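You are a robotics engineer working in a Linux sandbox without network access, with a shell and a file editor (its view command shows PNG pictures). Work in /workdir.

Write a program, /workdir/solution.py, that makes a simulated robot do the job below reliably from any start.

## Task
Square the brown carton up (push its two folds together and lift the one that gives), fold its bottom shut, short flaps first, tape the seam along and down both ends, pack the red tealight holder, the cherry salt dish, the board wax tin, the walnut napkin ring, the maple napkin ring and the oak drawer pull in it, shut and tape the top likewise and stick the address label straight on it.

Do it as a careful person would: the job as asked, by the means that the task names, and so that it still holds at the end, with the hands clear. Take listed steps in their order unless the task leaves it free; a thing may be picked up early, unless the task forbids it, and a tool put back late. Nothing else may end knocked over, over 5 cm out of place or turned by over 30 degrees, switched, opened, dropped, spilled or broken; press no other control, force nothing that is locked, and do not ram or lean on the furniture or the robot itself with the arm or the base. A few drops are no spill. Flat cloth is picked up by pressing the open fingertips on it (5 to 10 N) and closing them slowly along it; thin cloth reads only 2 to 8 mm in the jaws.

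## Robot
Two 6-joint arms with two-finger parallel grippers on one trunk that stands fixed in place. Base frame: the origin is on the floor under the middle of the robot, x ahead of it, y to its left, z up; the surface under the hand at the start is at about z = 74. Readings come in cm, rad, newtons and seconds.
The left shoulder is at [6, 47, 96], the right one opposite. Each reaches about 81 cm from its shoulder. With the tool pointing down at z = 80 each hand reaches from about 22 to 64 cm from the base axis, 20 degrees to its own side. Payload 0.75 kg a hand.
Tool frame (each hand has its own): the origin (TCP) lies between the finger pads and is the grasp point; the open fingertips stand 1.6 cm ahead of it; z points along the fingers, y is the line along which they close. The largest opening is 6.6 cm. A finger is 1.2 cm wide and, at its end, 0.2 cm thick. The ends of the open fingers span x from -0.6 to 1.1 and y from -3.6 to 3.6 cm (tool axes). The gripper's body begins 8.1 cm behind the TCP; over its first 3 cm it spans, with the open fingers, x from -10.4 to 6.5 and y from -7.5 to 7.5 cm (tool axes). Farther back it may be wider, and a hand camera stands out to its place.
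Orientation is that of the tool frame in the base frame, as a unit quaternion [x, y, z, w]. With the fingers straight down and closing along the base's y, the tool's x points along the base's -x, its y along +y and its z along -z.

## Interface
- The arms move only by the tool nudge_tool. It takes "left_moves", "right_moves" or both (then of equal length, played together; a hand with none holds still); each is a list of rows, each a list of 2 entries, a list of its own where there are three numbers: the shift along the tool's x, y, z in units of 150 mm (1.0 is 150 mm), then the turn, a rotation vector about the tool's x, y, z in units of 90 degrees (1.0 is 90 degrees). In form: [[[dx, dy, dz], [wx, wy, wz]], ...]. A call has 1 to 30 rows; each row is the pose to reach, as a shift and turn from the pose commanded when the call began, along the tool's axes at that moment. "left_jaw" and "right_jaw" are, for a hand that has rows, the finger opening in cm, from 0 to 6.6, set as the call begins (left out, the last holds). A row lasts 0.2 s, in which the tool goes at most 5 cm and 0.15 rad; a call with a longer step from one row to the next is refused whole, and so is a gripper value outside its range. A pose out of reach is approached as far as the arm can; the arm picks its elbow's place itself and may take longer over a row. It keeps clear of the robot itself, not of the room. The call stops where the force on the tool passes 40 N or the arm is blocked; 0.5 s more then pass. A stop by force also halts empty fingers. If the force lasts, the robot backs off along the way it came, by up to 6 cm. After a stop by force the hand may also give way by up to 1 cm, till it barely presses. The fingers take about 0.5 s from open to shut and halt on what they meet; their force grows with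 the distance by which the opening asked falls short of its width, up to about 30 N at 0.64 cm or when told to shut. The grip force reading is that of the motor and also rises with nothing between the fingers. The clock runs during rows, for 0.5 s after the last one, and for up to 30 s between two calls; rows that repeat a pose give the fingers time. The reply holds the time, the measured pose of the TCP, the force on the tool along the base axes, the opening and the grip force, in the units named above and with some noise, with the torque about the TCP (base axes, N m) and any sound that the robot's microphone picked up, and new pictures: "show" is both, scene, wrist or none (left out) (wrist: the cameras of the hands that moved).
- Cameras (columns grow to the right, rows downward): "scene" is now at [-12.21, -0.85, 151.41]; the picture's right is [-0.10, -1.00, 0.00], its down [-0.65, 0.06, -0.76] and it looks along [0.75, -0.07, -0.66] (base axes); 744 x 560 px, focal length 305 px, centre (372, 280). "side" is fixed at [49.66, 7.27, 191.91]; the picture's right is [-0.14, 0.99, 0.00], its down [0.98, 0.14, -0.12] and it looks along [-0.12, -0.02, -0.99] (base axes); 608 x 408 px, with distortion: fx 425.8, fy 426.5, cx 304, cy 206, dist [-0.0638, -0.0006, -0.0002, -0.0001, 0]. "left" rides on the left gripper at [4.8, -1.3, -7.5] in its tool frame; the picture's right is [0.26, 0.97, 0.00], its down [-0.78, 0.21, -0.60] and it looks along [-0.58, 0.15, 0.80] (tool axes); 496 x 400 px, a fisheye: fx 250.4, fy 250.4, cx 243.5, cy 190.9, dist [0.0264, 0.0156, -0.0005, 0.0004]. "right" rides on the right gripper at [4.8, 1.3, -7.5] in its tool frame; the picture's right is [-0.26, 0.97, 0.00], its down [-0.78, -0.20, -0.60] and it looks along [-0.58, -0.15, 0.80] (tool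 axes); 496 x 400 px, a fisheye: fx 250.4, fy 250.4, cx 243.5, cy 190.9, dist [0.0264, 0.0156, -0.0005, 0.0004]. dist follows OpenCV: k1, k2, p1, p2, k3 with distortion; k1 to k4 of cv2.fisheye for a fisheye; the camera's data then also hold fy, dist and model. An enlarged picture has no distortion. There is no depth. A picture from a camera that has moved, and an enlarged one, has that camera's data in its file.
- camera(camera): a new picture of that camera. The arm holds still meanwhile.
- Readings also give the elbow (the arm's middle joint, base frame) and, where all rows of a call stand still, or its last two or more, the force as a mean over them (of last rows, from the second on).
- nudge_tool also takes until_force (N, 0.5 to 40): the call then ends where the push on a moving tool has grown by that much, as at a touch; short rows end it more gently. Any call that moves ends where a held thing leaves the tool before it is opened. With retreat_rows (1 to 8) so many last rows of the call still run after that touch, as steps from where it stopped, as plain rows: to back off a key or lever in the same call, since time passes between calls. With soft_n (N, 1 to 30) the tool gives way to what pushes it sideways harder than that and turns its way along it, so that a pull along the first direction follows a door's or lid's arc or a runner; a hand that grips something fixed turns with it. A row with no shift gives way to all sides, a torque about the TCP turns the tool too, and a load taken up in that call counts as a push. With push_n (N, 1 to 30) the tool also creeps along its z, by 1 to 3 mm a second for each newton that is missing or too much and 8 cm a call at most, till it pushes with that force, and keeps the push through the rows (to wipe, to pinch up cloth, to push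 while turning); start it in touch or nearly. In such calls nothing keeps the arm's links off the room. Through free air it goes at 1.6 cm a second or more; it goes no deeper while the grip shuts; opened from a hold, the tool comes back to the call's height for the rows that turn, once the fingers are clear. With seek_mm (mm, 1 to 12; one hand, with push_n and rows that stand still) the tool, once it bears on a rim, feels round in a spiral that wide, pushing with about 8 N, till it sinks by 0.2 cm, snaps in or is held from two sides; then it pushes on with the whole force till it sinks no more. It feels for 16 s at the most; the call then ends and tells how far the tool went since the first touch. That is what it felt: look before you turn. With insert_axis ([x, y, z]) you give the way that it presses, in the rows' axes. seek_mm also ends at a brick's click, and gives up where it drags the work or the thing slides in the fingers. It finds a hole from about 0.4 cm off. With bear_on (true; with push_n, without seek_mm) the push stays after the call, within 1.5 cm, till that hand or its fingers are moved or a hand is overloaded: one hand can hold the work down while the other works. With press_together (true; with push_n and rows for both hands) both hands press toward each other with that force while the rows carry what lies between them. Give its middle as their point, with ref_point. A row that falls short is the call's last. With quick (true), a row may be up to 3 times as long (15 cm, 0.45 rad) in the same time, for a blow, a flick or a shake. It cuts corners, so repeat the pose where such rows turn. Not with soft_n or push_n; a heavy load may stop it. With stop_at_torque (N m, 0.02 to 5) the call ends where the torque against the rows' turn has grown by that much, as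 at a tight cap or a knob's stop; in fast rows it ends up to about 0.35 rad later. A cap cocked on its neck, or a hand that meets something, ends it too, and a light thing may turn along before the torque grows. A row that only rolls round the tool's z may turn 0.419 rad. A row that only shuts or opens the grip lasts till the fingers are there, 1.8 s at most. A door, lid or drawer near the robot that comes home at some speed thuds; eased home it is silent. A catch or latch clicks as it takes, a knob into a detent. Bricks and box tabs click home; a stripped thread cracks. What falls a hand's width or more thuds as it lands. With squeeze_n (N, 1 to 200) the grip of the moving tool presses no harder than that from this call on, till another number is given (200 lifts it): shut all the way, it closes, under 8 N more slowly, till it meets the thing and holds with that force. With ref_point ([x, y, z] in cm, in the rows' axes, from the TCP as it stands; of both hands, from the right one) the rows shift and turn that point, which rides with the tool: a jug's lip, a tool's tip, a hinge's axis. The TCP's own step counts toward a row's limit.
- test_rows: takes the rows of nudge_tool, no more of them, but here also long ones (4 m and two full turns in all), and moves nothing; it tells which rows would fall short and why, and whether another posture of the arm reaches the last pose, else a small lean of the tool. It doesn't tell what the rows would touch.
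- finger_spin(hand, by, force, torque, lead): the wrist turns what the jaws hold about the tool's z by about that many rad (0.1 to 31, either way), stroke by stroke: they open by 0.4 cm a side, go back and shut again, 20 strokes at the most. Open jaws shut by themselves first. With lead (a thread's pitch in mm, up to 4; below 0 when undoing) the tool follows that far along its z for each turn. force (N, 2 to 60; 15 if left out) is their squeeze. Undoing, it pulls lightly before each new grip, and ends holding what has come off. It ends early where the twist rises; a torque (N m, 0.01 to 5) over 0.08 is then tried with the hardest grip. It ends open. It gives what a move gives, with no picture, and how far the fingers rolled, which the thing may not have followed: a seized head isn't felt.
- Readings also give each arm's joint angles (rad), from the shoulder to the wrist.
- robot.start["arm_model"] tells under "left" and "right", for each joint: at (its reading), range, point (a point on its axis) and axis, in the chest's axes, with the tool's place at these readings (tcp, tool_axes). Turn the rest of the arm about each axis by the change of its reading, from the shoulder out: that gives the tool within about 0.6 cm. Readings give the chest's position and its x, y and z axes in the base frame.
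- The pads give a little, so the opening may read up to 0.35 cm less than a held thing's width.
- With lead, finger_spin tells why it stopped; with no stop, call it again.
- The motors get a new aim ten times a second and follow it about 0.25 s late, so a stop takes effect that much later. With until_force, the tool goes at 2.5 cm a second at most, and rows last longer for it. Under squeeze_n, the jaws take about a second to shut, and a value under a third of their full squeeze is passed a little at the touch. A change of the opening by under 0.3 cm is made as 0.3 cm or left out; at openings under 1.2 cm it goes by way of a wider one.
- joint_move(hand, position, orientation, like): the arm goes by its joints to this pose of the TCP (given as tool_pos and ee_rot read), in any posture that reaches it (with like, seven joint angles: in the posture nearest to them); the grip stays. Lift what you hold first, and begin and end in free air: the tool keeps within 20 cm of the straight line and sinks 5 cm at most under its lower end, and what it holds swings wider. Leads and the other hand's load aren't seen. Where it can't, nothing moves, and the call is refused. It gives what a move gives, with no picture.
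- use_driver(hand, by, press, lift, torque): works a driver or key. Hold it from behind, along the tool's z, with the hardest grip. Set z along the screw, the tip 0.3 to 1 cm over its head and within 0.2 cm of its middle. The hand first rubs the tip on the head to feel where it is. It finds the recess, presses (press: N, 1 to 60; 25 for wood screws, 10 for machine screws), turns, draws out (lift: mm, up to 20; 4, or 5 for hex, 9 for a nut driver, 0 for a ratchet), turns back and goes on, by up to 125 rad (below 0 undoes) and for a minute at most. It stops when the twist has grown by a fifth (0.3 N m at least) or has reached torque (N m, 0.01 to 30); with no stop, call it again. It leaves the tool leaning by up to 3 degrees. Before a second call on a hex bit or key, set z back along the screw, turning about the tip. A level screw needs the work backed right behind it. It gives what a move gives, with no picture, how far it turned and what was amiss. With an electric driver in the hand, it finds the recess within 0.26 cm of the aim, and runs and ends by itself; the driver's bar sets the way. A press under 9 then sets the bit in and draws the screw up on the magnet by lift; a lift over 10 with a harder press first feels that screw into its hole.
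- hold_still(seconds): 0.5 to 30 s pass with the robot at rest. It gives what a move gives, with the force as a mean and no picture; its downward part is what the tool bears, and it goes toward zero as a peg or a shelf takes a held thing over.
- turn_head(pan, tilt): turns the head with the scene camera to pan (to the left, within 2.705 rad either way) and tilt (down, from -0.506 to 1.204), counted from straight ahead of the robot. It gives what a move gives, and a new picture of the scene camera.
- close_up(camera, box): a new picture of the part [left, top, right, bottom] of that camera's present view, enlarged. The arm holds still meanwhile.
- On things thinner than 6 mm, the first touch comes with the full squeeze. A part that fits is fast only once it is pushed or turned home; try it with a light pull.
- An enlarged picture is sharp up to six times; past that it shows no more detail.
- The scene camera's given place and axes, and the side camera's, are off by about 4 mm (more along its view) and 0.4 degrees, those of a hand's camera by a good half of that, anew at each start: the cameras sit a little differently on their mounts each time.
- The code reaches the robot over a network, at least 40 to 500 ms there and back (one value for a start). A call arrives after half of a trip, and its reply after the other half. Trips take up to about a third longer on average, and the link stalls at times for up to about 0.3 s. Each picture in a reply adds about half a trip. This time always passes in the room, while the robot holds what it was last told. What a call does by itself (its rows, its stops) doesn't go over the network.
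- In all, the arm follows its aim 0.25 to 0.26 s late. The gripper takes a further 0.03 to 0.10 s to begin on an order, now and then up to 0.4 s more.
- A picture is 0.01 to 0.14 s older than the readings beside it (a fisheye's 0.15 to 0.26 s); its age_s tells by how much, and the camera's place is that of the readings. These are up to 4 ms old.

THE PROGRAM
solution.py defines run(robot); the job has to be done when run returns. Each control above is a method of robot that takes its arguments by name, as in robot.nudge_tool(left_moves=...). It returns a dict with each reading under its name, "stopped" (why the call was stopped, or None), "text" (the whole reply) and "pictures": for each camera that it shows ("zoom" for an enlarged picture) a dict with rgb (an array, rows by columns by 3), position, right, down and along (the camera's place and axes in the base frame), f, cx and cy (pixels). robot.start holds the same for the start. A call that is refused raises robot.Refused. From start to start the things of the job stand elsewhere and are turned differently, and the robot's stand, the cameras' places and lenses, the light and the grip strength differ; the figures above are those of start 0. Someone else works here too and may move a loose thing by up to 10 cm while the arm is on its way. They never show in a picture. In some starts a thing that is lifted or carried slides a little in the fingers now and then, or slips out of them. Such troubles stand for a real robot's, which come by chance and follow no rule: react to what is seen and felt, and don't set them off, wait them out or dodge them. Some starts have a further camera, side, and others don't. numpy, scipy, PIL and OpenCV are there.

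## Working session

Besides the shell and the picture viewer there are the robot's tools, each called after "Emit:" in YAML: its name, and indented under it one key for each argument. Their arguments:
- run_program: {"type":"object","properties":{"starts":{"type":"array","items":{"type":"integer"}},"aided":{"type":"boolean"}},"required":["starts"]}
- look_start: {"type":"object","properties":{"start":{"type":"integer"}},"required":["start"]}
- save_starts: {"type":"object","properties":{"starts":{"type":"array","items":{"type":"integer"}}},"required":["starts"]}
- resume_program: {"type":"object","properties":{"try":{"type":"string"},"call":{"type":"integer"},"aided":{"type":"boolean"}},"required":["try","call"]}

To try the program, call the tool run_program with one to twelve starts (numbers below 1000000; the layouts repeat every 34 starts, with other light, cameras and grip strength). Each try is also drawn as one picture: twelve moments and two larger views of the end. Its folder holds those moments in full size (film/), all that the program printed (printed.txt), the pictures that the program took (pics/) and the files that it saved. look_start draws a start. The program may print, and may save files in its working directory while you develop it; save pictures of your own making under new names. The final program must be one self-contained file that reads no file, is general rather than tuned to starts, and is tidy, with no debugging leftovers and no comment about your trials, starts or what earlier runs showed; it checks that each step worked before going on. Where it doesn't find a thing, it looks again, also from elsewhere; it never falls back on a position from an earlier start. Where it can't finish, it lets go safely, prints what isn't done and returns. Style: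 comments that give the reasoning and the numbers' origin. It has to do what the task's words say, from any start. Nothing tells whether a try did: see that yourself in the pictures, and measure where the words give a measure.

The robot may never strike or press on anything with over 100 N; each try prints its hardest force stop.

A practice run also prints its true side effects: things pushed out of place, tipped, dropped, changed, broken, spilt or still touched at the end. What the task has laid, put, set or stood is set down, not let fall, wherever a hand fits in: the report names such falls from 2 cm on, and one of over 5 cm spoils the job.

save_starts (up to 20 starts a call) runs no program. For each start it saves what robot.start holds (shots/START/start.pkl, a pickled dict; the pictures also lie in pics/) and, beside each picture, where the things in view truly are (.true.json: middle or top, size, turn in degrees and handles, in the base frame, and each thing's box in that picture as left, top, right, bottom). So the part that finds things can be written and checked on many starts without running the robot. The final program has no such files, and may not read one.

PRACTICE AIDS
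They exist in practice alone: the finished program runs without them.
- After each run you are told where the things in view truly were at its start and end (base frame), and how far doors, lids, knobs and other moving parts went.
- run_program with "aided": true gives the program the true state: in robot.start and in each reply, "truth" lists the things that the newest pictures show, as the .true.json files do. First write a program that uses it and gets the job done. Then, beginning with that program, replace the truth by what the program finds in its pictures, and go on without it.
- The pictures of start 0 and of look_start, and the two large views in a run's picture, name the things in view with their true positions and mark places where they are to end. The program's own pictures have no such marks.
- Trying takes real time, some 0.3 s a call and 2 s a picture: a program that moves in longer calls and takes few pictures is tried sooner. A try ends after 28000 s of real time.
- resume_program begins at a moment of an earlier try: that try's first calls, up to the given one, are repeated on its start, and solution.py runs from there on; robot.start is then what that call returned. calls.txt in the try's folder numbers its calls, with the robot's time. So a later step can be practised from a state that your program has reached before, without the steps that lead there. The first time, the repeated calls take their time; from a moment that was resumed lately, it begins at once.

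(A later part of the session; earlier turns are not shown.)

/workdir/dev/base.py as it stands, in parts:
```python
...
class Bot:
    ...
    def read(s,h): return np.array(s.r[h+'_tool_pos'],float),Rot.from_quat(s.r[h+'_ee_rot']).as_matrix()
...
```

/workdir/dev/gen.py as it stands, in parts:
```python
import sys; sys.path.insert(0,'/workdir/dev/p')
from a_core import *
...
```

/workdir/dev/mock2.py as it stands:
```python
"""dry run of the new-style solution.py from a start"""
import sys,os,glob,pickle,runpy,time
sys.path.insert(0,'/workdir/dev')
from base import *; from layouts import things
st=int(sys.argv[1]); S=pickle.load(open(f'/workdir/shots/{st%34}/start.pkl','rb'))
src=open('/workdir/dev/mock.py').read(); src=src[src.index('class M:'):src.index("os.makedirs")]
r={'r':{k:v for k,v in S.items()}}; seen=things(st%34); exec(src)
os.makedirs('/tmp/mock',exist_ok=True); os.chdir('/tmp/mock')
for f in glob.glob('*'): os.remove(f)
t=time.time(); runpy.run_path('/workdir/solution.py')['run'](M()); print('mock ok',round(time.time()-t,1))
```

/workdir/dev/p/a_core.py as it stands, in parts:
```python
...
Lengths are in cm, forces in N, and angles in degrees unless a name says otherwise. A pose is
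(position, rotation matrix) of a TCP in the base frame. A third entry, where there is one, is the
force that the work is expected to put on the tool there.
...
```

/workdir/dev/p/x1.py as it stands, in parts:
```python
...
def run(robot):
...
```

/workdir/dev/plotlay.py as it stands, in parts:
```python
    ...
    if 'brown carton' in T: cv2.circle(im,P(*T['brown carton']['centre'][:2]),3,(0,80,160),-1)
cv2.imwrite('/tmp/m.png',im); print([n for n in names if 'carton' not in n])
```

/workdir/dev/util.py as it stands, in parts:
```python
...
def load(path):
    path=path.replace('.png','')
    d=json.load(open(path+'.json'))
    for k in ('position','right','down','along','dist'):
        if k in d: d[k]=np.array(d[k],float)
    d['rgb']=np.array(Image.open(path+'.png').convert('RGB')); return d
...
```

Emit:
run_program:
  starts: [0,1,2,3,4,5,6,7,8,9,10,11]
  aided: true

```text
start 0: the program ran to its end; ended at 82 s after 58 calls; force stops 0; side effects: none; picture: runs/070_start0/film.png
truly, at the start (base frame, cm): brown carton middle [39.8, 10.6, 74.2], turned -98.0 degrees; red tealight holder middle [53.3, 31.2, 76.9], turned 126.0 degrees; brown carton inside top [35.4, 11.3, 82.3], turned -98.0 degrees; cherry salt dish middle [62.1, 48.6, 76.7], turned 126.0 degrees; board wax tin middle [48.1, 38.3, 76.3], turned 126.0 degrees; walnut napkin ring middle [67.3, 41.5, 76.7], turned 126.0 degrees; maple napkin ring middle [55.1, 43.5, 76.7], turned 126.0 degrees; oak drawer pull middle [60.3, 36.3, 76.9], turned 126.0 degrees; address label middle [55.0, -46.5, 81.5], turned -88.0 degrees; brown carton back bottom flap middle [28.6, -3.9, 75.1], turned to 0.0 degrees (shut 90.0, open 0.0); brown carton back wall middle [37.6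, -5.2, 75.1], turned to 178.0 degrees (shut 90.0, open 0.0); brown carton front bottom flap middle [30.8, 11.9, 74.2], turned to 0.0 degrees (shut 90.0, open 0.0); brown carton left bottom flap middle [31.6, 14.8, 74.8], turned to 0.0 degrees (shut 90.0, open 0.0); brown carton left wall middle [40.3, 13.6, 74.8], turned to 2.0 degrees (shut 90.0, open 0.0); brown carton back top flap middle [46.7, -6.5, 75.1], turned to 0.0 degrees (shut 90.0, open 0.0); brown carton front top flap middle [48.9, 9.4, 74.2], turned to 0.0 degrees (shut 90.0, open 0.0)
truly, at the end (base frame, cm): brown carton middle [39.8, 10.6, 74.2], turned -98.0 degrees; red tealight holder middle [53.3, 31.2, 76.9], turned 126.0 degrees; brown carton inside top [35.4, 11.3, 82.3], turned -98.0 degrees; cherry salt dish middle [62.1, 48.6, 76.7], turned 126.0 degrees; board wax tin middle [48.1, 38.3, 76.3], turned 126.0 degrees; walnut napkin ring middle [67.3, 41.5, 76.7], turned 126.0 degrees; maple napkin ring middle [55.1, 43.5, 76.7], turned 126.0 degrees; oak drawer pull middle [60.3, 36.3, 76.9], turned 126.0 degrees; address label middle [55.0, -46.5, 81.5], turned -88.0 degrees; red tape gun middle [43.5, -27.6, 76.9], turned 5.0 degrees; brown carton left bottom flap middle [31.6, 14.8, 74.8], turned to 0.0 degrees (shut 90.0, open 0.0); label feeder middle [58.3, -46.4, 77.7], turned -88.0 degrees; order board middle [57.7, 39.9, 74.6], turned 126.0 degrees; brown carton front bottom flap middle [30.8, 11.9, 74.2], turned to 0.0 degrees (shut 90.0, open 0.0)
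truly, parts that move: brown carton back bottom flap turns from 90 (shut) to 0 (open) degrees: 0 at the start, 0 to 0 on the way, 0 at the end; brown carton back wall turns from 90 (shut) to 0 (open) degrees: 178 at the start, 178 to 178 on the way, 178 at the end; brown carton front bottom flap turns from 90 (shut) to 0 (open) degrees: 0 at the start, 0 to 0 on the way, 0 at the end; brown carton left bottom flap turns from 90 (shut) to 0 (open) degrees: 0 at the start, 0 to 0 on the way, 0 at the end; brown carton left wall turns from 90 (shut) to 0 (open) degrees: 2 at the start, 2 to 2 on the way, 2 at the end; brown carton back top flap turns from 90 (shut) to 0 (open) degrees: 0 at the start, 0 to 0 on the way, 0 at the end; brown carton front top flap turns from 90 (shut) to 0 (open) degrees: 0 at the start, 0 to 0 on the way, 0 at the end; brown carton left top flap turns from 90 (shut) to 0 (open) degrees: 0 at the start, 0 to 0 on the way, 0 at the end

start 1: the program ran to its end; ended at 90 s after 58 calls; force stops 0; side effects: none; picture: runs/070_start1/film.png
truly, at the start (base frame, cm): brown carton middle [46.4, 7.9, 74.2], turned -90.0 degrees; red tealight holder middle [68.3, 32.9, 76.9], turned -138.0 degrees; brown carton inside top [42.0, 7.8, 82.3], turned -90.0 degrees; cherry salt dish middle [50.1, 39.9, 76.7], turned -138.0 degrees; board wax tin middle [61.8, 27.0, 76.3], turned -138.0 degrees; walnut napkin ring middle [56.6, 45.8, 76.7], turned -138.0 degrees; maple napkin ring middle [55.9, 33.4, 76.7], turned -138.0 degrees; oak drawer pull middle [62.5, 39.4, 76.9], turned -138.0 degrees; address label middle [51.2, -45.9, 81.5], turned -92.0 degrees; brown carton back bottom flap middle [37.4, -8.2, 75.1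], turned to 0.0 degrees (shut 90.0, open 0.0); brown carton front bottom flap middle [37.3, 7.8, 74.2], turned to 0.0 degrees (shut 90.0, open 0.0); brown carton left bottom flap middle [37.7, 10.8, 74.8], turned to 0.0 degrees (shut 90.0, open 0.0); brown carton back wall middle [46.5, -8.1, 75.1], turned to 178.0 degrees (shut 90.0, open 0.0); brown carton left wall middle [46.4, 10.9, 74.8], turned to 2.0 degrees (shut 90.0, open 0.0); order board middle [59.2, 36.4, 74.6], turned -138.0 degrees; brown carton back top flap middle [55.6, -8.1, 75.1], turned to 0.0 degrees (shut 90.0, open 0.0)
truly, at the end (base frame, cm): brown carton middle [46.4, 7.9, 74.2], turned -90.0 degrees; red tealight holder middle [68.3, 32.9, 76.9], turned -138.0 degrees; brown carton inside top [42.0, 7.8, 82.3], turned -90.0 degrees; cherry salt dish middle [50.1, 39.9, 76.7], turned -138.0 degrees; board wax tin middle [61.8, 27.0, 76.3], turned -138.0 degrees; walnut napkin ring middle [56.6, 45.8, 76.7], turned -138.0 degrees; maple napkin ring middle [55.9, 33.4, 76.7], turned -138.0 degrees; oak drawer pull middle [62.5, 39.4, 76.9], turned -138.0 degrees; address label middle [51.2, -45.9, 81.5], turned -92.0 degrees; label feeder middle [54.5, -46.0, 77.7], turned -92.0 degrees; red tape gun middle [47.8, -27.6, 76.9], turned -2.0 degrees
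truly, parts that move: brown carton back bottom flap turns from 90 (shut) to 0 (open) degrees: 0 at the start, 0 to 0 on the way, 0 at the end; brown carton front bottom flap turns from 90 (shut) to 0 (open) degrees: 0 at the start, 0 to 0 on the way, 0 at the end; brown carton left bottom flap turns from 90 (shut) to 0 (open) degrees: 0 at the start, 0 to 0 on the way, 0 at the end; brown carton back wall turns from 90 (shut) to 0 (open) degrees: 178 at the start, 178 to 178 on the way, 178 at the end; brown carton left wall turns from 90 (shut) to 0 (open) degrees: 2 at the start, 2 to 2 on the way, 2 at the end; brown carton back top flap turns from 90 (shut) to 0 (open) degrees: 0 at the start, 0 to 0 on the way, 0 at the end; brown carton front top flap turns from 90 (shut) to 0 (open) degrees: 0 at the start, 0 to 0 on the way, 0 at the end; brown carton left top flap turns from 90 (shut) to 0 (open) degrees: 0 at the start, 0 to 0 on the way, 0 at the end

start 2: the program ran to its end; ended at 81 s after 58 calls; force stops 0; side effects: none; picture: runs/070_start2/film.png
truly, at the start (base frame, cm): brown carton middle [47.5, 6.7, 74.2], turned -99.0 degrees; red tealight holder middle [54.6, 38.9, 76.9], turned -88.0 degrees; brown carton inside top [43.1, 7.4, 82.3], turned -99.0 degrees; cherry salt dish middle [37.6, 29.3, 76.7], turned -88.0 degrees; board wax tin middle [55.0, 30.1, 76.3], turned -88.0 degrees; walnut napkin ring middle [37.2, 38.1, 76.7], turned -88.0 degrees; maple napkin ring middle [46.3, 29.7, 76.7], turned -88.0 degrees; oak drawer pull middle [45.9, 38.5, 76.9], turned -88.0 degrees; address label middle [56.0, -47.8, 81.5], turned -126.0 degrees; brown carton back bottom flap middle [36.1, -7.7, 75.1], turned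 to 0.0 degrees (shut 90.0, open 0.0); brown carton back wall middle [45.1, -9.1, 75.1], turned to 178.0 degrees (shut 90.0, open 0.0); order board middle [46.1, 34.1, 74.6], turned -88.0 degrees; brown carton front bottom flap middle [38.4, 8.1, 74.2], turned to 0.0 degrees (shut 90.0, open 0.0); brown carton left bottom flap middle [39.3, 11.0, 74.8], turned to 0.0 degrees (shut 90.0, open 0.0); brown carton back top flap middle [54.1, -10.5, 75.1], turned to 0.0 degrees (shut 90.0, open 0.0); brown carton left wall middle [47.9, 9.7, 74.8], turned to 2.0 degrees (shut 90.0, open 0.0)
truly, at the end (base frame, cm): brown carton middle [47.5, 6.7, 74.2], turned -99.0 degrees; red tealight holder middle [54.6, 38.9, 76.9], turned -88.0 degrees; brown carton inside top [43.1, 7.4, 82.3], turned -99.0 degrees; cherry salt dish middle [37.6, 29.3, 76.7], turned -88.0 degrees; board wax tin middle [55.0, 30.1, 76.3], turned -88.0 degrees; walnut napkin ring middle [37.2, 38.1, 76.7], turned -88.0 degrees; maple napkin ring middle [46.3, 29.7, 76.7], turned -88.0 degrees; oak drawer pull middle [45.9, 38.5, 76.9], turned -88.0 degrees; address label middle [56.0, -47.8, 81.5], turned -126.0 degrees; order board middle [46.1, 34.1, 74.6], turned -88.0 degrees; red tape gun middle [43.3, -28.1, 76.9], turned -7.0 degrees; label feeder middle [58.6, -49.7, 77.7], turned -126.0 degrees
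truly, parts that move: brown carton back bottom flap turns from 90 (shut) to 0 (open) degrees: 0 at the start, 0 to 0 on the way, 0 at the end; brown carton back wall turns from 90 (shut) to 0 (open) degrees: 178 at the start, 178 to 178 on the way, 178 at the end; brown carton front bottom flap turns from 90 (shut) to 0 (open) degrees: 0 at the start, 0 to 0 on the way, 0 at the end; brown carton left bottom flap turns from 90 (shut) to 0 (open) degrees: 0 at the start, 0 to 0 on the way, 0 at the end; brown carton back top flap turns from 90 (shut) to 0 (open) degrees: 0 at the start, 0 to 0 on the way, 0 at the end; brown carton left wall turns from 90 (shut) to 0 (open) degrees: 2 at the start, 2 to 2 on the way, 2 at the end; brown carton left top flap turns from 90 (shut) to 0 (open) degrees: 0 at the start, 0 to 0 on the way, 0 at the end; brown carton front top flap turns from 90 (shut) to 0 (open) degrees: 0 at the start, 0 to 0 on the way, 0 at the end

start 3: the program ran to its end; ended at 85 s after 58 calls; force stops 0; side effects: none; picture: runs/070_start3/film.png
truly, at the start (base frame, cm): brown carton middle [33.4, 4.9, 74.2], turned -77.0 degrees; red tealight holder middle [37.6, 45.4, 76.9], turned -5.0 degrees; brown carton inside top [29.0, 3.9, 82.3], turned -77.0 degrees; cherry salt dish middle [44.7, 27.3, 76.7], turned -5.0 degrees; board wax tin middle [46.4, 44.6, 76.3], turned -5.0 degrees; walnut napkin ring middle [36.0, 28.1, 76.7], turned -5.0 degrees; maple napkin ring middle [45.5, 36.0, 76.7], turned -5.0 degrees; oak drawer pull middle [36.8, 36.8, 76.9], turned -5.0 degrees; address label middle [45.7, -47.4, 81.5], turned -115.0 degrees; order board middle [41.2, 36.4, 74.6], turned -5.0 degrees; brown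 carton front bottom flap middle [24.5, 2.8, 74.2], turned to 0.0 degrees (shut 90.0, open 0.0); brown carton left bottom flap middle [24.2, 5.8, 74.8], turned to 0.0 degrees (shut 90.0, open 0.0); brown carton left wall middle [32.7, 7.8, 74.8], turned to 2.0 degrees (shut 90.0, open 0.0); brown carton back bottom flap middle [28.1, -12.8, 75.1], turned to 0.0 degrees (shut 90.0, open 0.0); brown carton back wall middle [37.0, -10.7, 75.1], turned to 178.0 degrees (shut 90.0, open 0.0); brown carton left top flap middle [41.2, 9.8, 74.8], turned to 0.0 degrees (shut 90.0, open 0.0)
truly, at the end (base frame, cm): brown carton middle [33.4, 4.9, 74.2], turned -77.0 degrees; red tealight holder middle [37.6, 45.4, 76.9], turned -5.0 degrees; brown carton inside top [29.0, 3.9, 82.3], turned -77.0 degrees; cherry salt dish middle [44.7, 27.3, 76.7], turned -5.0 degrees; board wax tin middle [46.4, 44.6, 76.3], turned -5.0 degrees; walnut napkin ring middle [36.0, 28.1, 76.7], turned -5.0 degrees; maple napkin ring middle [45.5, 36.0, 76.7], turned -5.0 degrees; oak drawer pull middle [36.8, 36.8, 76.9], turned -5.0 degrees; address label middle [45.7, -47.4, 81.5], turned -115.0 degrees; red tape gun middle [35.7, -29.9, 76.9], turned 5.0 degrees; order board middle [41.2, 36.4, 74.6], turned -5.0 degrees; label feeder middle [48.7, -48.8, 77.7], turned -115.0 degrees; brown carton right bottom flap middle [29.1, -15.6, 74.5], turned to -0.0 degrees (shut 90.0, open 0.0); brown carton back bottom flap middle [28.1, -12.8, 75.1], turned to 0.0 degrees (shut 90.0, open 0.0)
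truly, parts that move: brown carton front bottom flap turns from 90 (shut) to 0 (open) degrees: 0 at the start, 0 to 0 on the way, 0 at the end; brown carton left bottom flap turns from 90 (shut) to 0 (open) degrees: 0 at the start, 0 to 0 on the way, 0 at the end; brown carton left wall turns from 90 (shut) to 0 (open) degrees: 2 at the start, 2 to 2 on the way, 2 at the end; brown carton back bottom flap turns from 90 (shut) to 0 (open) degrees: 0 at the start, 0 to 0 on the way, 0 at the end; brown carton back wall turns from 90 (shut) to 0 (open) degrees: 178 at the start, 178 to 178 on the way, 178 at the end; brown carton left top flap turns from 90 (shut) to 0 (open) degrees: 0 at the start, 0 to 0 on the way, 0 at the end; brown carton front top flap turns from 90 (shut) to 0 (open) degrees: 0 at the start, 0 to 0 on the way, 0 at the end; brown carton back top flap turns from 90 (shut) to 0 (open) degrees: 0 at the start, 0 to 0 on the way, 0 at the end

start 4: the program ran to its end; ended at 84 s after 58 calls; force stops 0; side effects: none; picture: runs/070_start4/film.png
truly, at the start (base frame, cm): red tealight holder middle [35.0, 35.7, 76.9], turned 107.0 degrees; brown carton inside top [40.0, 14.5, 82.3], turned -106.0 degrees; cherry salt dish middle [49.2, 49.1, 76.7], turned 107.0 degrees; board wax tin middle [32.5, 44.2, 76.3], turned 107.0 degrees; walnut napkin ring middle [51.7, 40.7, 76.7], turned 107.0 degrees; maple napkin ring middle [40.8, 46.6, 76.7], turned 107.0 degrees; oak drawer pull middle [43.3, 38.2, 76.9], turned 107.0 degrees; address label middle [49.7, -41.0, 81.5], turned -90.0 degrees; brown carton back bottom flap middle [31.1, 0.4, 75.1], turned to 0.0 degrees (shut 90.0, open 0.0); brown carton back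 wall middle [39.9, -2.1, 75.1], turned to 178.0 degrees (shut 90.0, open 0.0); brown carton front bottom flap middle [35.5, 15.8, 74.2], turned to 0.0 degrees (shut 90.0, open 0.0); brown carton back top flap middle [48.7, -4.6, 75.1], turned to 0.0 degrees (shut 90.0, open 0.0); brown carton left bottom flap middle [36.6, 18.6, 74.8], turned to 0.0 degrees (shut 90.0, open 0.0); brown carton left wall middle [45.1, 16.2, 74.8], turned to 2.0 degrees (shut 90.0, open 0.0); order board middle [42.1, 42.4, 74.6], turned 107.0 degrees; brown carton front top flap middle [53.0, 10.8, 74.2], turned to 0.0 degrees (shut 90.0, open 0.0)
truly, at the end (base frame, cm): brown carton middle [44.3, 13.3, 74.2], turned -106.0 degrees; red tealight holder middle [35.0, 35.7, 76.9], turned 107.0 degrees; brown carton inside top [40.0, 14.5, 82.3], turned -106.0 degrees; cherry salt dish middle [49.2, 49.1, 76.7], turned 107.0 degrees; board wax tin middle [32.5, 44.2, 76.3], turned 107.0 degrees; walnut napkin ring middle [51.7, 40.7, 76.7], turned 107.0 degrees; maple napkin ring middle [40.8, 46.6, 76.7], turned 107.0 degrees; oak drawer pull middle [43.3, 38.2, 76.9], turned 107.0 degrees; address label middle [49.7, -41.0, 81.5], turned -90.0 degrees; order board middle [42.1, 42.4, 74.6], turned 107.0 degrees; red tape gun middle [43.0, -27.0, 76.9], turned 0.0 degrees; label feeder middle [53.0, -41.0, 77.7], turned -90.0 degrees; brown carton left bottom flap middle [36.6, 18.6, 74.8], turned to 0.0 degrees (shut 90.0, open 0.0); brown carton front bottom flap middle [35.5, 15.8, 74.2], turned to 0.0 degrees (shut 90.0, open 0.0)
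truly, parts that move: brown carton back bottom flap turns from 90 (shut) to 0 (open) degrees: 0 at the start, 0 to 0 on the way, 0 at the end; brown carton back wall turns from 90 (shut) to 0 (open) degrees: 178 at the start, 178 to 178 on the way, 178 at the end; brown carton front bottom flap turns from 90 (shut) to 0 (open) degrees: 0 at the start, 0 to 0 on the way, 0 at the end; brown carton back top flap turns from 90 (shut) to 0 (open) degrees: 0 at the start, 0 to 0 on the way, 0 at the end; brown carton left bottom flap turns from 90 (shut) to 0 (open) degrees: 0 at the start, 0 to 0 on the way, 0 at the end; brown carton left wall turns from 90 (shut) to 0 (open) degrees: 2 at the start, 2 to 2 on the way, 2 at the end; brown carton front top flap turns from 90 (shut) to 0 (open) degrees: 0 at the start, 0 to 0 on the way, 0 at the end; brown carton left top flap turns from 90 (shut) to 0 (open) degrees: 0 at the start, 0 to 0 on the way, 0 at the end

start 5: the program ran to its end; ended at 100 s after 58 calls; force stops 0; side effects: none; picture: runs/070_start5/film.png
truly, at the start (base frame, cm): brown carton middle [42.3, 10.5, 74.2], turned -74.0 degrees; red tealight holder middle [46.3, 31.6, 76.9], turned 86.0 degrees; brown carton inside top [38.0, 9.3, 82.3], turned -74.0 degrees; cherry salt dish middle [64.3, 39.1, 76.7], turned 86.0 degrees; board wax tin middle [47.0, 40.4, 76.3], turned 86.0 degrees; walnut napkin ring middle [63.6, 30.3, 76.7], turned 86.0 degrees; maple napkin ring middle [55.6, 39.7, 76.7], turned 86.0 degrees; oak drawer pull middle [55.0, 31.0, 76.9], turned 86.0 degrees; address label middle [51.6, -45.1, 81.5], turned -105.0 degrees; brown carton back bottom flap middle [38.0, -7.4, 75.1], turned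 to 0.0 degrees (shut 90.0, open 0.0); brown carton front bottom flap middle [33.6, 8.0, 74.2], turned to 0.0 degrees (shut 90.0, open 0.0); brown carton left wall middle [41.5, 13.4, 74.8], turned to 2.0 degrees (shut 90.0, open 0.0); brown carton left bottom flap middle [33.1, 11.0, 74.8], turned to 0.0 degrees (shut 90.0, open 0.0); brown carton left top flap middle [49.9, 15.9, 74.8], turned to 0.0 degrees (shut 90.0, open 0.0); order board middle [55.3, 35.3, 74.6], turned 86.0 degrees; brown carton back wall middle [46.8, -4.8, 75.1], turned to 178.0 degrees (shut 90.0, open 0.0)
truly, at the end (base frame, cm): brown carton middle [42.3, 10.5, 74.2], turned -74.0 degrees; red tealight holder middle [46.3, 31.6, 76.9], turned 86.0 degrees; brown carton inside top [38.0, 9.3, 82.3], turned -74.0 degrees; cherry salt dish middle [64.3, 39.1, 76.7], turned 86.0 degrees; board wax tin middle [47.0, 40.4, 76.3], turned 86.0 degrees; walnut napkin ring middle [63.6, 30.3, 76.7], turned 86.0 degrees; maple napkin ring middle [55.6, 39.7, 76.7], turned 86.0 degrees; oak drawer pull middle [55.0, 31.0, 76.9], turned 86.0 degrees; address label middle [51.6, -45.1, 81.5], turned -105.0 degrees; label feeder middle [54.8, -45.9, 77.7], turned -105.0 degrees; red tape gun middle [50.1, -27.2, 76.9], turned -5.0 degrees; order board middle [55.3, 35.3, 74.6], turned 86.0 degrees
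truly, parts that move: brown carton back bottom flap turns from 90 (shut) to 0 (open) degrees: 0 at the start, 0 to 0 on the way, 0 at the end; brown carton front bottom flap turns from 90 (shut) to 0 (open) degrees: 0 at the start, 0 to 0 on the way, 0 at the end; brown carton left wall turns from 90 (shut) to 0 (open) degrees: 2 at the start, 2 to 2 on the way, 2 at the end; brown carton left bottom flap turns from 90 (shut) to 0 (open) degrees: 0 at the start, 0 to 0 on the way, 0 at the end; brown carton left top flap turns from 90 (shut) to 0 (open) degrees: 0 at the start, 0 to 0 on the way, 0 at the end; brown carton back wall turns from 90 (shut) to 0 (open) degrees: 178 at the start, 178 to 178 on the way, 178 at the end; brown carton back top flap turns from 90 (shut) to 0 (open) degrees: 0 at the start, 0 to 0 on the way, 0 at the end; brown carton front top flap turns from 90 (shut) to 0 (open) degrees: 0 at the start, 0 to 0 on the way, 0 at the end

start 6: the program ran to its end; ended at 80 s after 58 calls; force stops 0; side effects: none; picture: runs/070_start6/film.png
truly, at the start (base frame, cm): red tealight holder middle [29.4, 48.3, 76.9], turned 10.0 degrees; brown carton inside top [39.2, 7.9, 82.3], turned -82.0 degrees; cherry salt dish middle [41.3, 32.8, 76.7], turned 10.0 degrees; board wax tin middle [38.1, 49.9, 76.3], turned 10.0 degrees; walnut napkin ring middle [32.6, 31.2, 76.7], turned 10.0 degrees; maple napkin ring middle [39.7, 41.3, 76.7], turned 10.0 degrees; oak drawer pull middle [31.0, 39.7, 76.9], turned 10.0 degrees; address label middle [49.2, -48.1, 81.5], turned -87.0 degrees; brown carton front bottom flap middle [34.6, 7.2, 74.2], turned to 0.0 degrees (shut 90.0, open 0.0); brown carton left bottom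 flap middle [34.6, 10.3, 74.8], turned to 0.0 degrees (shut 90.0, open 0.0); brown carton back bottom flap middle [36.7, -8.6, 75.1], turned to 0.0 degrees (shut 90.0, open 0.0); brown carton left wall middle [43.2, 11.4, 74.8], turned to 2.0 degrees (shut 90.0, open 0.0); order board middle [35.4, 40.5, 74.6], turned 10.0 degrees; brown carton back wall middle [45.8, -7.4, 75.1], turned to 178.0 degrees (shut 90.0, open 0.0); brown carton left top flap middle [51.9, 12.6, 74.8], turned to 0.0 degrees (shut 90.0, open 0.0); brown carton front top flap middle [52.7, 9.7, 74.2], turned to 0.0 degrees (shut 90.0, open 0.0)
truly, at the end (base frame, cm): brown carton middle [43.6, 8.5, 74.2], turned -82.0 degrees; red tealight holder middle [29.4, 48.3, 76.9], turned 10.0 degrees; brown carton inside top [39.2, 7.9, 82.3], turned -82.0 degrees; cherry salt dish middle [41.3, 32.8, 76.7], turned 10.0 degrees; board wax tin middle [38.1, 49.9, 76.3], turned 10.0 degrees; walnut napkin ring middle [32.6, 31.2, 76.7], turned 10.0 degrees; maple napkin ring middle [39.7, 41.3, 76.7], turned 10.0 degrees; oak drawer pull middle [31.0, 39.7, 76.9], turned 10.0 degrees; address label middle [49.2, -48.1, 81.5], turned -87.0 degrees; order board middle [35.4, 40.5, 74.6], turned 10.0 degrees; red tape gun middle [44.2, -31.2, 76.9], turned -9.0 degrees; label feeder middle [52.5, -47.9, 77.7], turned -87.0 degrees
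truly, parts that move: brown carton front bottom flap turns from 90 (shut) to 0 (open) degrees: 0 at the start, 0 to 0 on the way, 0 at the end; brown carton left bottom flap turns from 90 (shut) to 0 (open) degrees: 0 at the start, 0 to 0 on the way, 0 at the end; brown carton back bottom flap turns from 90 (shut) to 0 (open) degrees: 0 at the start, 0 to 0 on the way, 0 at the end; brown carton left wall turns from 90 (shut) to 0 (open) degrees: 2 at the start, 2 to 2 on the way, 2 at the end; brown carton back wall turns from 90 (shut) to 0 (open) degrees: 178 at the start, 178 to 178 on the way, 178 at the end; brown carton left top flap turns from 90 (shut) to 0 (open) degrees: 0 at the start, 0 to 0 on the way, 0 at the end; brown carton front top flap turns from 90 (shut) to 0 (open) degrees: 0 at the start, 0 to 0 on the way, 0 at the end; brown carton right bottom flap turns from 90 (shut) to 0 (open) degrees: -0 at the start, -0 to -0 on the way, -0 at the end

start 7: the program ran to its end; ended at 91 s after 58 calls; force stops 0; side effects: none; picture: runs/070_start7/film.png
truly, at the start (base frame, cm): red tealight holder middle [58.1, 25.1, 76.9], turned 170.0 degrees; brown carton inside top [41.4, 5.4, 82.3], turned -92.0 degrees; cherry salt dish middle [52.5, 43.8, 76.7], turned 170.0 degrees; board wax tin middle [49.4, 26.7, 76.3], turned 170.0 degrees; walnut napkin ring middle [61.2, 42.2, 76.7], turned 170.0 degrees; maple napkin ring middle [51.0, 35.2, 76.7], turned 170.0 degrees; oak drawer pull middle [59.6, 33.7, 76.9], turned 170.0 degrees; address label middle [47.3, -46.3, 81.5], turned -95.0 degrees; brown carton back bottom flap middle [36.3, -10.5, 75.1], turned to 0.0 degrees (shut 90.0, open 0.0); brown carton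 front bottom flap middle [36.8, 5.5, 74.2], turned to 0.0 degrees (shut 90.0, open 0.0); brown carton left bottom flap middle [37.2, 8.5, 74.8], turned to 0.0 degrees (shut 90.0, open 0.0); brown carton back wall middle [45.5, -10.8, 75.1], turned to 178.0 degrees (shut 90.0, open 0.0); brown carton left wall middle [46.0, 8.2, 74.8], turned to 2.0 degrees (shut 90.0, open 0.0); order board middle [55.3, 34.4, 74.6], turned 170.0 degrees; brown carton left top flap middle [54.7, 8.0, 74.8], turned to 0.0 degrees (shut 90.0, open 0.0); brown carton back top flap middle [54.6, -11.0, 75.1], turned to 0.0 degrees (shut 90.0, open 0.0)
truly, at the end (base frame, cm): brown carton middle [45.9, 5.2, 74.2], turned -92.0 degrees; red tealight holder middle [58.1, 25.1, 76.9], turned 170.0 degrees; brown carton inside top [41.4, 5.4, 82.3], turned -92.0 degrees; cherry salt dish middle [52.5, 43.8, 76.7], turned 170.0 degrees; board wax tin middle [49.4, 26.7, 76.3], turned 170.0 degrees; walnut napkin ring middle [61.2, 42.2, 76.7], turned 170.0 degrees; maple napkin ring middle [51.0, 35.2, 76.7], turned 170.0 degrees; oak drawer pull middle [59.6, 33.7, 76.9], turned 170.0 degrees; address label middle [47.3, -46.3, 81.5], turned -95.0 degrees; label feeder middle [50.5, -46.6, 77.7], turned -95.0 degrees; red tape gun middle [43.4, -28.5, 76.9], turned -10.0 degrees; order board middle [55.3, 34.4, 74.6], turned 170.0 degrees; brown carton right bottom flap middle [36.6, -13.5, 74.5], turned to -0.0 degrees (shut 90.0, open 0.0)
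truly, parts that move: brown carton back bottom flap turns from 90 (shut) to 0 (open) degrees: 0 at the start, 0 to 0 on the way, 0 at the end; brown carton front bottom flap turns from 90 (shut) to 0 (open) degrees: 0 at the start, 0 to 0 on the way, 0 at the end; brown carton left bottom flap turns from 90 (shut) to 0 (open) degrees: 0 at the start, 0 to 0 on the way, 0 at the end; brown carton back wall turns from 90 (shut) to 0 (open) degrees: 178 at the start, 178 to 178 on the way, 178 at the end; brown carton left wall turns from 90 (shut) to 0 (open) degrees: 2 at the start, 2 to 2 on the way, 2 at the end; brown carton left top flap turns from 90 (shut) to 0 (open) degrees: 0 at the start, 0 to 0 on the way, 0 at the end; brown carton back top flap turns from 90 (shut) to 0 (open) degrees: 0 at the start, 0 to 0 on the way, 0 at the end; brown carton front top flap turns from 90 (shut) to 0 (open) degrees: 0 at the start, 0 to 0 on the way, 0 at the end

start 8: the program ran to its end; ended at 76 s after 58 calls; force stops 0; side effects: none; picture: runs/070_start8/film.png
truly, at the start (base frame, cm): brown carton middle [49.3, 10.0, 74.2], turned -88.0 degrees; red tealight holder middle [44.8, 30.5, 76.9], turned 137.0 degrees; brown carton inside top [44.9, 9.8, 82.3], turned -88.0 degrees; cherry salt dish middle [50.1, 49.3, 76.7], turned 137.0 degrees; board wax tin middle [38.3, 36.5, 76.3], turned 137.0 degrees; walnut napkin ring middle [56.6, 43.3, 76.7], turned 137.0 degrees; maple napkin ring middle [44.2, 42.9, 76.7], turned 137.0 degrees; oak drawer pull middle [50.7, 36.9, 76.9], turned 137.0 degrees; address label middle [60.2, -42.4, 81.5], turned -100.0 degrees; brown carton back bottom flap middle [40.8, -6.3, 75.1], turned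 to 0.0 degrees (shut 90.0, open 0.0); brown carton back wall middle [49.9, -6.0, 75.1], turned to 178.0 degrees (shut 90.0, open 0.0); brown carton front bottom flap middle [40.2, 9.6, 74.2], turned to 0.0 degrees (shut 90.0, open 0.0); brown carton left bottom flap middle [40.5, 12.7, 74.8], turned to 0.0 degrees (shut 90.0, open 0.0); brown carton left wall middle [49.2, 13.0, 74.8], turned to 2.0 degrees (shut 90.0, open 0.0); red tape gun middle [48.1, -23.5, 76.9], turned 2.0 degrees; brown carton back top flap middle [59.0, -5.7, 75.1], turned to 0.0 degrees (shut 90.0, open 0.0)
truly, at the end (base frame, cm): brown carton middle [49.3, 10.0, 74.2], turned -88.0 degrees; red tealight holder middle [44.8, 30.5, 76.9], turned 137.0 degrees; brown carton inside top [44.9, 9.8, 82.3], turned -88.0 degrees; cherry salt dish middle [50.1, 49.3, 76.7], turned 137.0 degrees; board wax tin middle [38.3, 36.5, 76.3], turned 137.0 degrees; walnut napkin ring middle [56.6, 43.3, 76.7], turned 137.0 degrees; maple napkin ring middle [44.2, 42.9, 76.7], turned 137.0 degrees; oak drawer pull middle [50.7, 36.9, 76.9], turned 137.0 degrees; address label middle [60.2, -42.4, 81.5], turned -100.0 degrees; order board middle [47.5, 39.9, 74.6], turned 137.0 degrees; red tape gun middle [48.1, -23.5, 76.9], turned 2.0 degrees
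truly, parts that move: brown carton back bottom flap turns from 90 (shut) to 0 (open) degrees: 0 at the start, 0 to 0 on the way, 0 at the end; brown carton back wall turns from 90 (shut) to 0 (open) degrees: 178 at the start, 178 to 178 on the way, 178 at the end; brown carton front bottom flap turns from 90 (shut) to 0 (open) degrees: 0 at the start, 0 to 0 on the way, 0 at the end; brown carton left bottom flap turns from 90 (shut) to 0 (open) degrees: 0 at the start, 0 to 0 on the way, 0 at the end; brown carton left wall turns from 90 (shut) to 0 (open) degrees: 2 at the start, 2 to 2 on the way, 2 at the end; brown carton back top flap turns from 90 (shut) to 0 (open) degrees: 0 at the start, 0 to 0 on the way, 0 at the end; brown carton left top flap turns from 90 (shut) to 0 (open) degrees: 0 at the start, 0 to 0 on the way, 0 at the end; brown carton front top flap turns from 90 (shut) to 0 (open) degrees: 0 at the start, 0 to 0 on the way, 0 at the end

start 9: the program ran to its end; ended at 84 s after 58 calls; force stops 0; side effects: none; picture: runs/070_start9/film.png
truly, at the start (base frame, cm): brown carton middle [42.8, 8.9, 74.2], turned -101.0 degrees; red tealight holder middle [50.5, 34.1, 76.9], turned 100.0 degrees; brown carton inside top [38.4, 9.8, 82.3], turned -101.0 degrees; cherry salt dish middle [66.1, 45.8, 76.7], turned 100.0 degrees; board wax tin middle [48.9, 42.8, 76.3], turned 100.0 degrees; walnut napkin ring middle [67.6, 37.1, 76.7], turned 100.0 degrees; maple napkin ring middle [57.5, 44.3, 76.7], turned 100.0 degrees; oak drawer pull middle [59.0, 35.6, 76.9], turned 100.0 degrees; address label middle [57.6, -47.2, 81.5], turned -80.0 degrees; brown carton back bottom flap middle [30.7, -5.0, 75.1], turned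 to 0.0 degrees (shut 90.0, open 0.0); brown carton back wall middle [39.6, -6.8, 75.1], turned to 178.0 degrees (shut 90.0, open 0.0); brown carton front bottom flap middle [33.8, 10.7, 74.2], turned to 0.0 degrees (shut 90.0, open 0.0); brown carton left bottom flap middle [34.8, 13.6, 74.8], turned to 0.0 degrees (shut 90.0, open 0.0); brown carton left wall middle [43.4, 11.9, 74.8], turned to 2.0 degrees (shut 90.0, open 0.0); brown carton back top flap middle [48.6, -8.6, 75.1], turned to 0.0 degrees (shut 90.0, open 0.0); brown carton front top flap middle [51.8, 7.1, 74.2], turned to 0.0 degrees (shut 90.0, open 0.0)
truly, at the end (base frame, cm): brown carton middle [42.8, 8.9, 74.2], turned -101.0 degrees; red tealight holder middle [50.5, 34.1, 76.9], turned 100.0 degrees; brown carton inside top [38.4, 9.8, 82.3], turned -101.0 degrees; cherry salt dish middle [66.1, 45.8, 76.7], turned 100.0 degrees; board wax tin middle [48.9, 42.8, 76.3], turned 100.0 degrees; walnut napkin ring middle [67.6, 37.1, 76.7], turned 100.0 degrees; maple napkin ring middle [57.5, 44.3, 76.7], turned 100.0 degrees; oak drawer pull middle [59.0, 35.6, 76.9], turned 100.0 degrees; address label middle [57.6, -47.2, 81.5], turned -80.0 degrees; red tape gun middle [48.6, -29.7, 76.9], turned -5.0 degrees; brown carton left bottom flap middle [34.8, 13.6, 74.8], turned to 0.0 degrees (shut 90.0, open 0.0); order board middle [58.3, 39.9, 74.6], turned 100.0 degrees
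truly, parts that move: brown carton back bottom flap turns from 90 (shut) to 0 (open) degrees: 0 at the start, 0 to 0 on the way, 0 at the end; brown carton back wall turns from 90 (shut) to 0 (open) degrees: 178 at the start, 178 to 178 on the way, 178 at the end; brown carton front bottom flap turns from 90 (shut) to 0 (open) degrees: 0 at the start, 0 to 0 on the way, 0 at the end; brown carton left bottom flap turns from 90 (shut) to 0 (open) degrees: 0 at the start, 0 to 0 on the way, 0 at the end; brown carton left wall turns from 90 (shut) to 0 (open) degrees: 2 at the start, 2 to 2 on the way, 2 at the end; brown carton back top flap turns from 90 (shut) to 0 (open) degrees: 0 at the start, 0 to 0 on the way, 0 at the end; brown carton front top flap turns from 90 (shut) to 0 (open) degrees: 0 at the start, 0 to 0 on the way, 0 at the end; brown carton left top flap turns from 90 (shut) to 0 (open) degrees: 0 at the start, 0 to 0 on the way, 0 at the end

start 10: the program ran to its end; ended at 83 s after 58 calls; force stops 0; side effects: none; picture: runs/070_start10/film.png
truly, at the start (base frame, cm): red tealight holder middle [60.0, 30.0, 76.9], turned -144.0 degrees; brown carton inside top [41.8, 6.4, 82.3], turned -105.0 degrees; cherry salt dish middle [42.7, 39.0, 76.7], turned -144.0 degrees; board wax tin middle [52.9, 24.9, 76.3], turned -144.0 degrees; walnut napkin ring middle [49.8, 44.1, 76.7], turned -144.0 degrees; maple napkin ring middle [47.8, 31.9, 76.7], turned -144.0 degrees; oak drawer pull middle [54.9, 37.1, 76.9], turned -144.0 degrees; address label middle [44.9, -47.7, 81.5], turned -124.0 degrees; brown carton back bottom flap middle [33.1, -7.8, 75.1], turned to 0.0 degrees (shut 90.0, open 0.0); brown carton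 back wall middle [42.0, -10.2, 75.1], turned to 178.0 degrees (shut 90.0, open 0.0); brown carton front bottom flap middle [37.3, 7.6, 74.2], turned to 0.0 degrees (shut 90.0, open 0.0); brown carton left bottom flap middle [38.4, 10.4, 74.8], turned to 0.0 degrees (shut 90.0, open 0.0); brown carton left wall middle [46.9, 8.2, 74.8], turned to 2.0 degrees (shut 90.0, open 0.0); brown carton back top flap middle [50.8, -12.6, 75.1], turned to 0.0 degrees (shut 90.0, open 0.0); brown carton front top flap middle [54.9, 2.9, 74.2], turned to 0.0 degrees (shut 90.0, open 0.0); brown carton left top flap middle [55.3, 5.9, 74.8], turned to 0.0 degrees (shut 90.0, open 0.0)
truly, at the end (base frame, cm): brown carton middle [46.1, 5.2, 74.2], turned -105.0 degrees; red tealight holder middle [60.0, 30.0, 76.9], turned -144.0 degrees; brown carton inside top [41.8, 6.4, 82.3], turned -105.0 degrees; cherry salt dish middle [42.7, 39.0, 76.7], turned -144.0 degrees; board wax tin middle [52.9, 24.9, 76.3], turned -144.0 degrees; walnut napkin ring middle [49.8, 44.1, 76.7], turned -144.0 degrees; maple napkin ring middle [47.8, 31.9, 76.7], turned -144.0 degrees; oak drawer pull middle [54.9, 37.1, 76.9], turned -144.0 degrees; address label middle [44.9, -47.7, 81.5], turned -124.0 degrees; label feeder middle [47.7, -49.6, 77.7], turned -124.0 degrees; red tape gun middle [44.6, -29.3, 76.9], turned -8.0 degrees; order board middle [51.4, 34.5, 74.6], turned -144.0 degrees
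truly, parts that move: brown carton back bottom flap turns from 90 (shut) to 0 (open) degrees: 0 at the start, 0 to 0 on the way, 0 at the end; brown carton back wall turns from 90 (shut) to 0 (open) degrees: 178 at the start, 178 to 178 on the way, 178 at the end; brown carton front bottom flap turns from 90 (shut) to 0 (open) degrees: 0 at the start, 0 to 0 on the way, 0 at the end; brown carton left bottom flap turns from 90 (shut) to 0 (open) degrees: 0 at the start, 0 to 0 on the way, 0 at the end; brown carton left wall turns from 90 (shut) to 0 (open) degrees: 2 at the start, 2 to 2 on the way, 2 at the end; brown carton back top flap turns from 90 (shut) to 0 (open) degrees: 0 at the start, 0 to 0 on the way, 0 at the end; brown carton front top flap turns from 90 (shut) to 0 (open) degrees: 0 at the start, 0 to 0 on the way, 0 at the end; brown carton left top flap turns from 90 (shut) to 0 (open) degrees: 0 at the start, 0 to 0 on the way, 0 at the end

start 11: the program ran to its end; ended at 87 s after 58 calls; force stops 0; side effects: none; picture: runs/070_start11/film.png
truly, at the start (base frame, cm): brown carton middle [47.0, 6.0, 74.2], turned -89.0 degrees; red tealight holder middle [49.2, 26.8, 76.9], turned 123.0 degrees; brown carton inside top [42.5, 5.9, 82.3], turned -89.0 degrees; cherry salt dish middle [59.0, 43.6, 76.7], turned 123.0 degrees; board wax tin middle [44.4, 34.1, 76.3], turned 123.0 degrees; walnut napkin ring middle [63.8, 36.3, 76.7], turned 123.0 degrees; maple napkin ring middle [51.7, 38.9, 76.7], turned 123.0 degrees; oak drawer pull middle [56.5, 31.5, 76.9], turned 123.0 degrees; address label middle [43.1, -50.2, 81.5], turned -58.0 degrees; brown carton front bottom flap middle [37.9, 5.8, 74.2], turned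 to 0.0 degrees (shut 90.0, open 0.0); brown carton left bottom flap middle [38.2, 8.9, 74.8], turned to 0.0 degrees (shut 90.0, open 0.0); brown carton back bottom flap middle [38.1, -10.1, 75.1], turned to 0.0 degrees (shut 90.0, open 0.0); brown carton left wall middle [47.0, 9.0, 74.8], turned to 2.0 degrees (shut 90.0, open 0.0); brown carton back wall middle [47.2, -10.0, 75.1], turned to 178.0 degrees (shut 90.0, open 0.0); order board middle [54.1, 35.2, 74.6], turned 123.0 degrees; brown carton left top flap middle [55.7, 9.1, 74.8], turned to 0.0 degrees (shut 90.0, open 0.0)
truly, at the end (base frame, cm): brown carton middle [47.0, 6.0, 74.2], turned -89.0 degrees; red tealight holder middle [49.2, 26.8, 76.9], turned 123.0 degrees; brown carton inside top [42.5, 5.9, 82.3], turned -89.0 degrees; cherry salt dish middle [59.0, 43.6, 76.7], turned 123.0 degrees; board wax tin middle [44.4, 34.1, 76.3], turned 123.0 degrees; walnut napkin ring middle [63.8, 36.3, 76.7], turned 123.0 degrees; maple napkin ring middle [51.7, 38.9, 76.7], turned 123.0 degrees; oak drawer pull middle [56.5, 31.5, 76.9], turned 123.0 degrees; address label middle [43.1, -50.2, 81.5], turned -58.0 degrees; label feeder middle [45.9, -48.5, 77.7], turned -58.0 degrees; red tape gun middle [41.1, -27.3, 76.9], turned -8.0 degrees; order board middle [54.1, 35.2, 74.6], turned 123.0 degrees
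truly, parts that move: brown carton front bottom flap turns from 90 (shut) to 0 (open) degrees: 0 at the start, 0 to 0 on the way, 0 at the end; brown carton left bottom flap turns from 90 (shut) to 0 (open) degrees: 0 at the start, 0 to 0 on the way, 0 at the end; brown carton back bottom flap turns from 90 (shut) to 0 (open) degrees: 0 at the start, 0 to 0 on the way, 0 at the end; brown carton left wall turns from 90 (shut) to 0 (open) degrees: 2 at the start, 2 to 2 on the way, 2 at the end; brown carton back wall turns from 90 (shut) to 0 (open) degrees: 178 at the start, 178 to 178 on the way, 178 at the end; brown carton left top flap turns from 90 (shut) to 0 (open) degrees: 0 at the start, 0 to 0 on the way, 0 at the end; brown carton front top flap turns from 90 (shut) to 0 (open) degrees: 0 at the start, 0 to 0 on the way, 0 at the end; brown carton right bottom flap turns from 90 (shut) to 0 (open) degrees: -0 at the start, -0 to -0 on the way, -0 at the end
```

```bash
cd /workdir; ls -d runs/07*; cat runs/070*/log.txt; ls runs/070*/pics | head -8; du -sh runs; df -h . | tail -1; nproc
```

```text
runs/070_start0
runs/070_start1
runs/070_start10
runs/070_start11
runs/070_start2
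runs/070_start3
runs/070_start4
runs/070_start5
runs/070_start6
runs/070_start7
runs/070_start8
runs/070_start9
[58] end | l tip=24.9,44.0,102.4 e=-0.1,-0.1,-0.0 F=1,-0,-0 w=6.6 | r tip=25.1,-44.2,102.6 e=0.1,-0.2,0.2 F=2,-1,1 w=6.6
missing order board
[58] end | l tip=24.8,44.2,102.6 e=-0.2,0.2,0.2 F=0,0,1 w=6.6 | r tip=25.0,-44.0,102.5 e=-0.0,-0.0,0.1 F=2,0,1 w=6.6
[58] end | l tip=24.8,44.1,102.5 e=-0.2,0.1,0.1 F=1,-0,-0 w=6.6 | r tip=25.1,-43.9,102.7 e=0.0,0.1,0.3 F=2,-1,1 w=6.6
[58] end | l tip=24.7,44.2,102.6 e=-0.3,0.2,0.2 F=-0,-0,2 w=6.6 | r tip=25.0,-44.2,102.7 e=-0.0,-0.2,0.3 F=3,1,1 w=6.6
[58] end | l tip=24.7,44.0,102.4 e=-0.3,0.0,-0.0 F=1,0,0 w=6.61 | r tip=25.1,-43.9,102.4 e=0.1,0.1,0.0 F=2,0,1 w=6.61
[58] end | l tip=25.1,44.0,102.5 e=0.0,-0.0,0.1 F=1,-0,-1 w=6.6 | r tip=24.7,-44.2,102.7 e=-0.3,-0.3,0.3 F=3,1,3 w=6.6
[58] end | l tip=24.7,44.0,102.7 e=-0.3,-0.0,0.3 F=1,-0,-0 w=6.6 | r tip=24.7,-44.1,102.6 e=-0.3,-0.2,0.2 F=3,0,2 w=6.6
[58] end | l tip=24.8,44.0,102.5 e=-0.2,0.0,0.1 F=1,-0,-0 w=6.6 | r tip=24.9,-44.2,102.6 e=-0.1,-0.2,0.2 F=2,-0,0 w=6.6
[58] end | l tip=25.0,44.0,102.6 e=-0.0,0.0,0.2 F=1,0,-0 w=6.6 | r tip=24.9,-43.8,102.4 e=-0.1,0.2,-0.0 F=2,1,0 w=6.6
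[58] end | l tip=24.7,44.2,102.5 e=-0.3,0.2,0.1 F=0,-1,1 w=6.6 | r tip=25.0,-44.0,102.6 e=-0.0,-0.1,0.2 F=1,1,2 w=6.6
[58] end | l tip=24.7,44.1,102.5 e=-0.3,0.1,0.1 F=1,1,-0 w=6.59 | r tip=24.9,-44.0,102.6 e=-0.1,-0.1,0.2 F=3,0,1 w=6.59
[58] end | l tip=24.7,44.1,102.5 e=-0.3,0.1,0.1 F=1,-1,-0 w=6.59 | r tip=24.9,-44.0,102.5 e=-0.1,-0.1,0.1 F=1,-0,1 w=6.59
runs/070_start0/pics:
000_left.json
000_left.png
000_right.json
000_right.png
000_scene.json
000_scene.png
000_side.json
888M	runs
/dev/vda        252G  2.6G   79G   4% /
2
```

```bash
cd /workdir
cat > dev/u2.py <<'E'
"""helpers for runs of the new-style program"""
import sys,glob,json,os,pickle
sys.path.insert(0,'/workdir/dev/p')
import numpy as np, cv2
from PIL import Image
np.set_printoptions(precision=2, suppress=True, linewidth=200)
def lib(*files):
    g={}; exec('\n'.join(open('/workdir/dev/p/'+f).read() for f in files),g); return g
def runs(n): return sorted(glob.glob(f'/workdir/runs/{int(n):03d}_*'),key=lambda p:int(p.split('start')[-1]))
def sno(run): return int(run.split('start')[-1])
def loadp(path):
    path=path.replace('.png',''); d=json.load(open(path+'.json'))
    for k in ('position','right','down','along','dist'):
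        if k in d: d[k]=np.array(d[k],float)
    d['rgb']=np.array(Image.open(path+'.png').convert('RGB')); return d
def unp(f):
    out=[]
    with open(f,'rb') as fh:
        while True:
            try: out.append(pickle.load(fh))
            except EOFError: return out
def shots(run):
    """[(record, path)] of the program's own pictures"""
    fs=[f for f in sorted(glob.glob(run+'/pics/*.png'),key=lambda f:int(os.path.basename(f).split('_')[0])) if not os.path.basename(f).startswith('000')]
    rs=unp(run+'/pics.pkl'); return list(zip(rs,fs[-len(rs):]))
def grid(ims,cols,w=None,out='/tmp/m.png',labels=None):
    ims=[np.array(Image.open(i).convert('RGB')) if isinstance(i,str) else i for i in ims]
    ims=[np.dstack([i]*3) if i.ndim==2 else i for i in ims]
    if w: ims=[cv2.resize(i,(w,int(i.shape[0]*w/i.shape[1])),interpolation=cv2.INTER_AREA) for i in ims]
    H=max(i.shape[0] for i in ims); W=max(i.shape[1] for i in ims); o=np.zeros((H*((len(ims)+cols-1)//cols),W*cols,3),np.uint8)
    for k,i in enumerate(ims):
        i=np.ascontiguousarray(i.astype(np.uint8))
        if labels: cv2.putText(i,str(labels[k]),(3,15),0,0.5,(255,255,0),1,cv2.LINE_AA)
        o[k//cols*H:k//cols*H+i.shape[0],k%cols*W:k%cols*W+i.shape[1]]=i
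    Image.fromarray(o).save(out)
E
python3 - <<'E'
import sys; sys.path.insert(0,'/workdir/dev')
from u2 import *
S=shots(runs(70)[4]); print([(r['n'],os.path.basename(f)) for r,f in S[:8]],len(S))
p=loadp(S[8][1]); print({k:(v if k!='rgb' else v.shape) for k,v in p.items()})
ims=[]
for r,f in S[6:]:
    im=loadp(f)['rgb']; H,W=im.shape[:2]; ims.append(im[H//2-170:H//2+130,W//2-170:W//2+170])
grid(ims,6,w=280)
E
```

```text
[(3, '003_scene.png'), (4, '004_scene.png'), (5, '005_zoom.png'), (6, '006_zoom.png'), (7, '007_zoom.png'), (8, '008_zoom.png'), (10, '010_zoom.png'), (12, '013_zoom.png')] 30
{'position': array([-12.54,   0.  , 150.69]), 'right': array([-0., -1.,  0.]), 'down': array([-0.72,  0.  , -0.7 ]), 'along': array([ 0.7 , -0.  , -0.72]), 'f': 1843.6, 'cx': 1230.0, 'cy': 199.0, 'age_s': 0.025, 'rgb': (560, 744, 3)}
```

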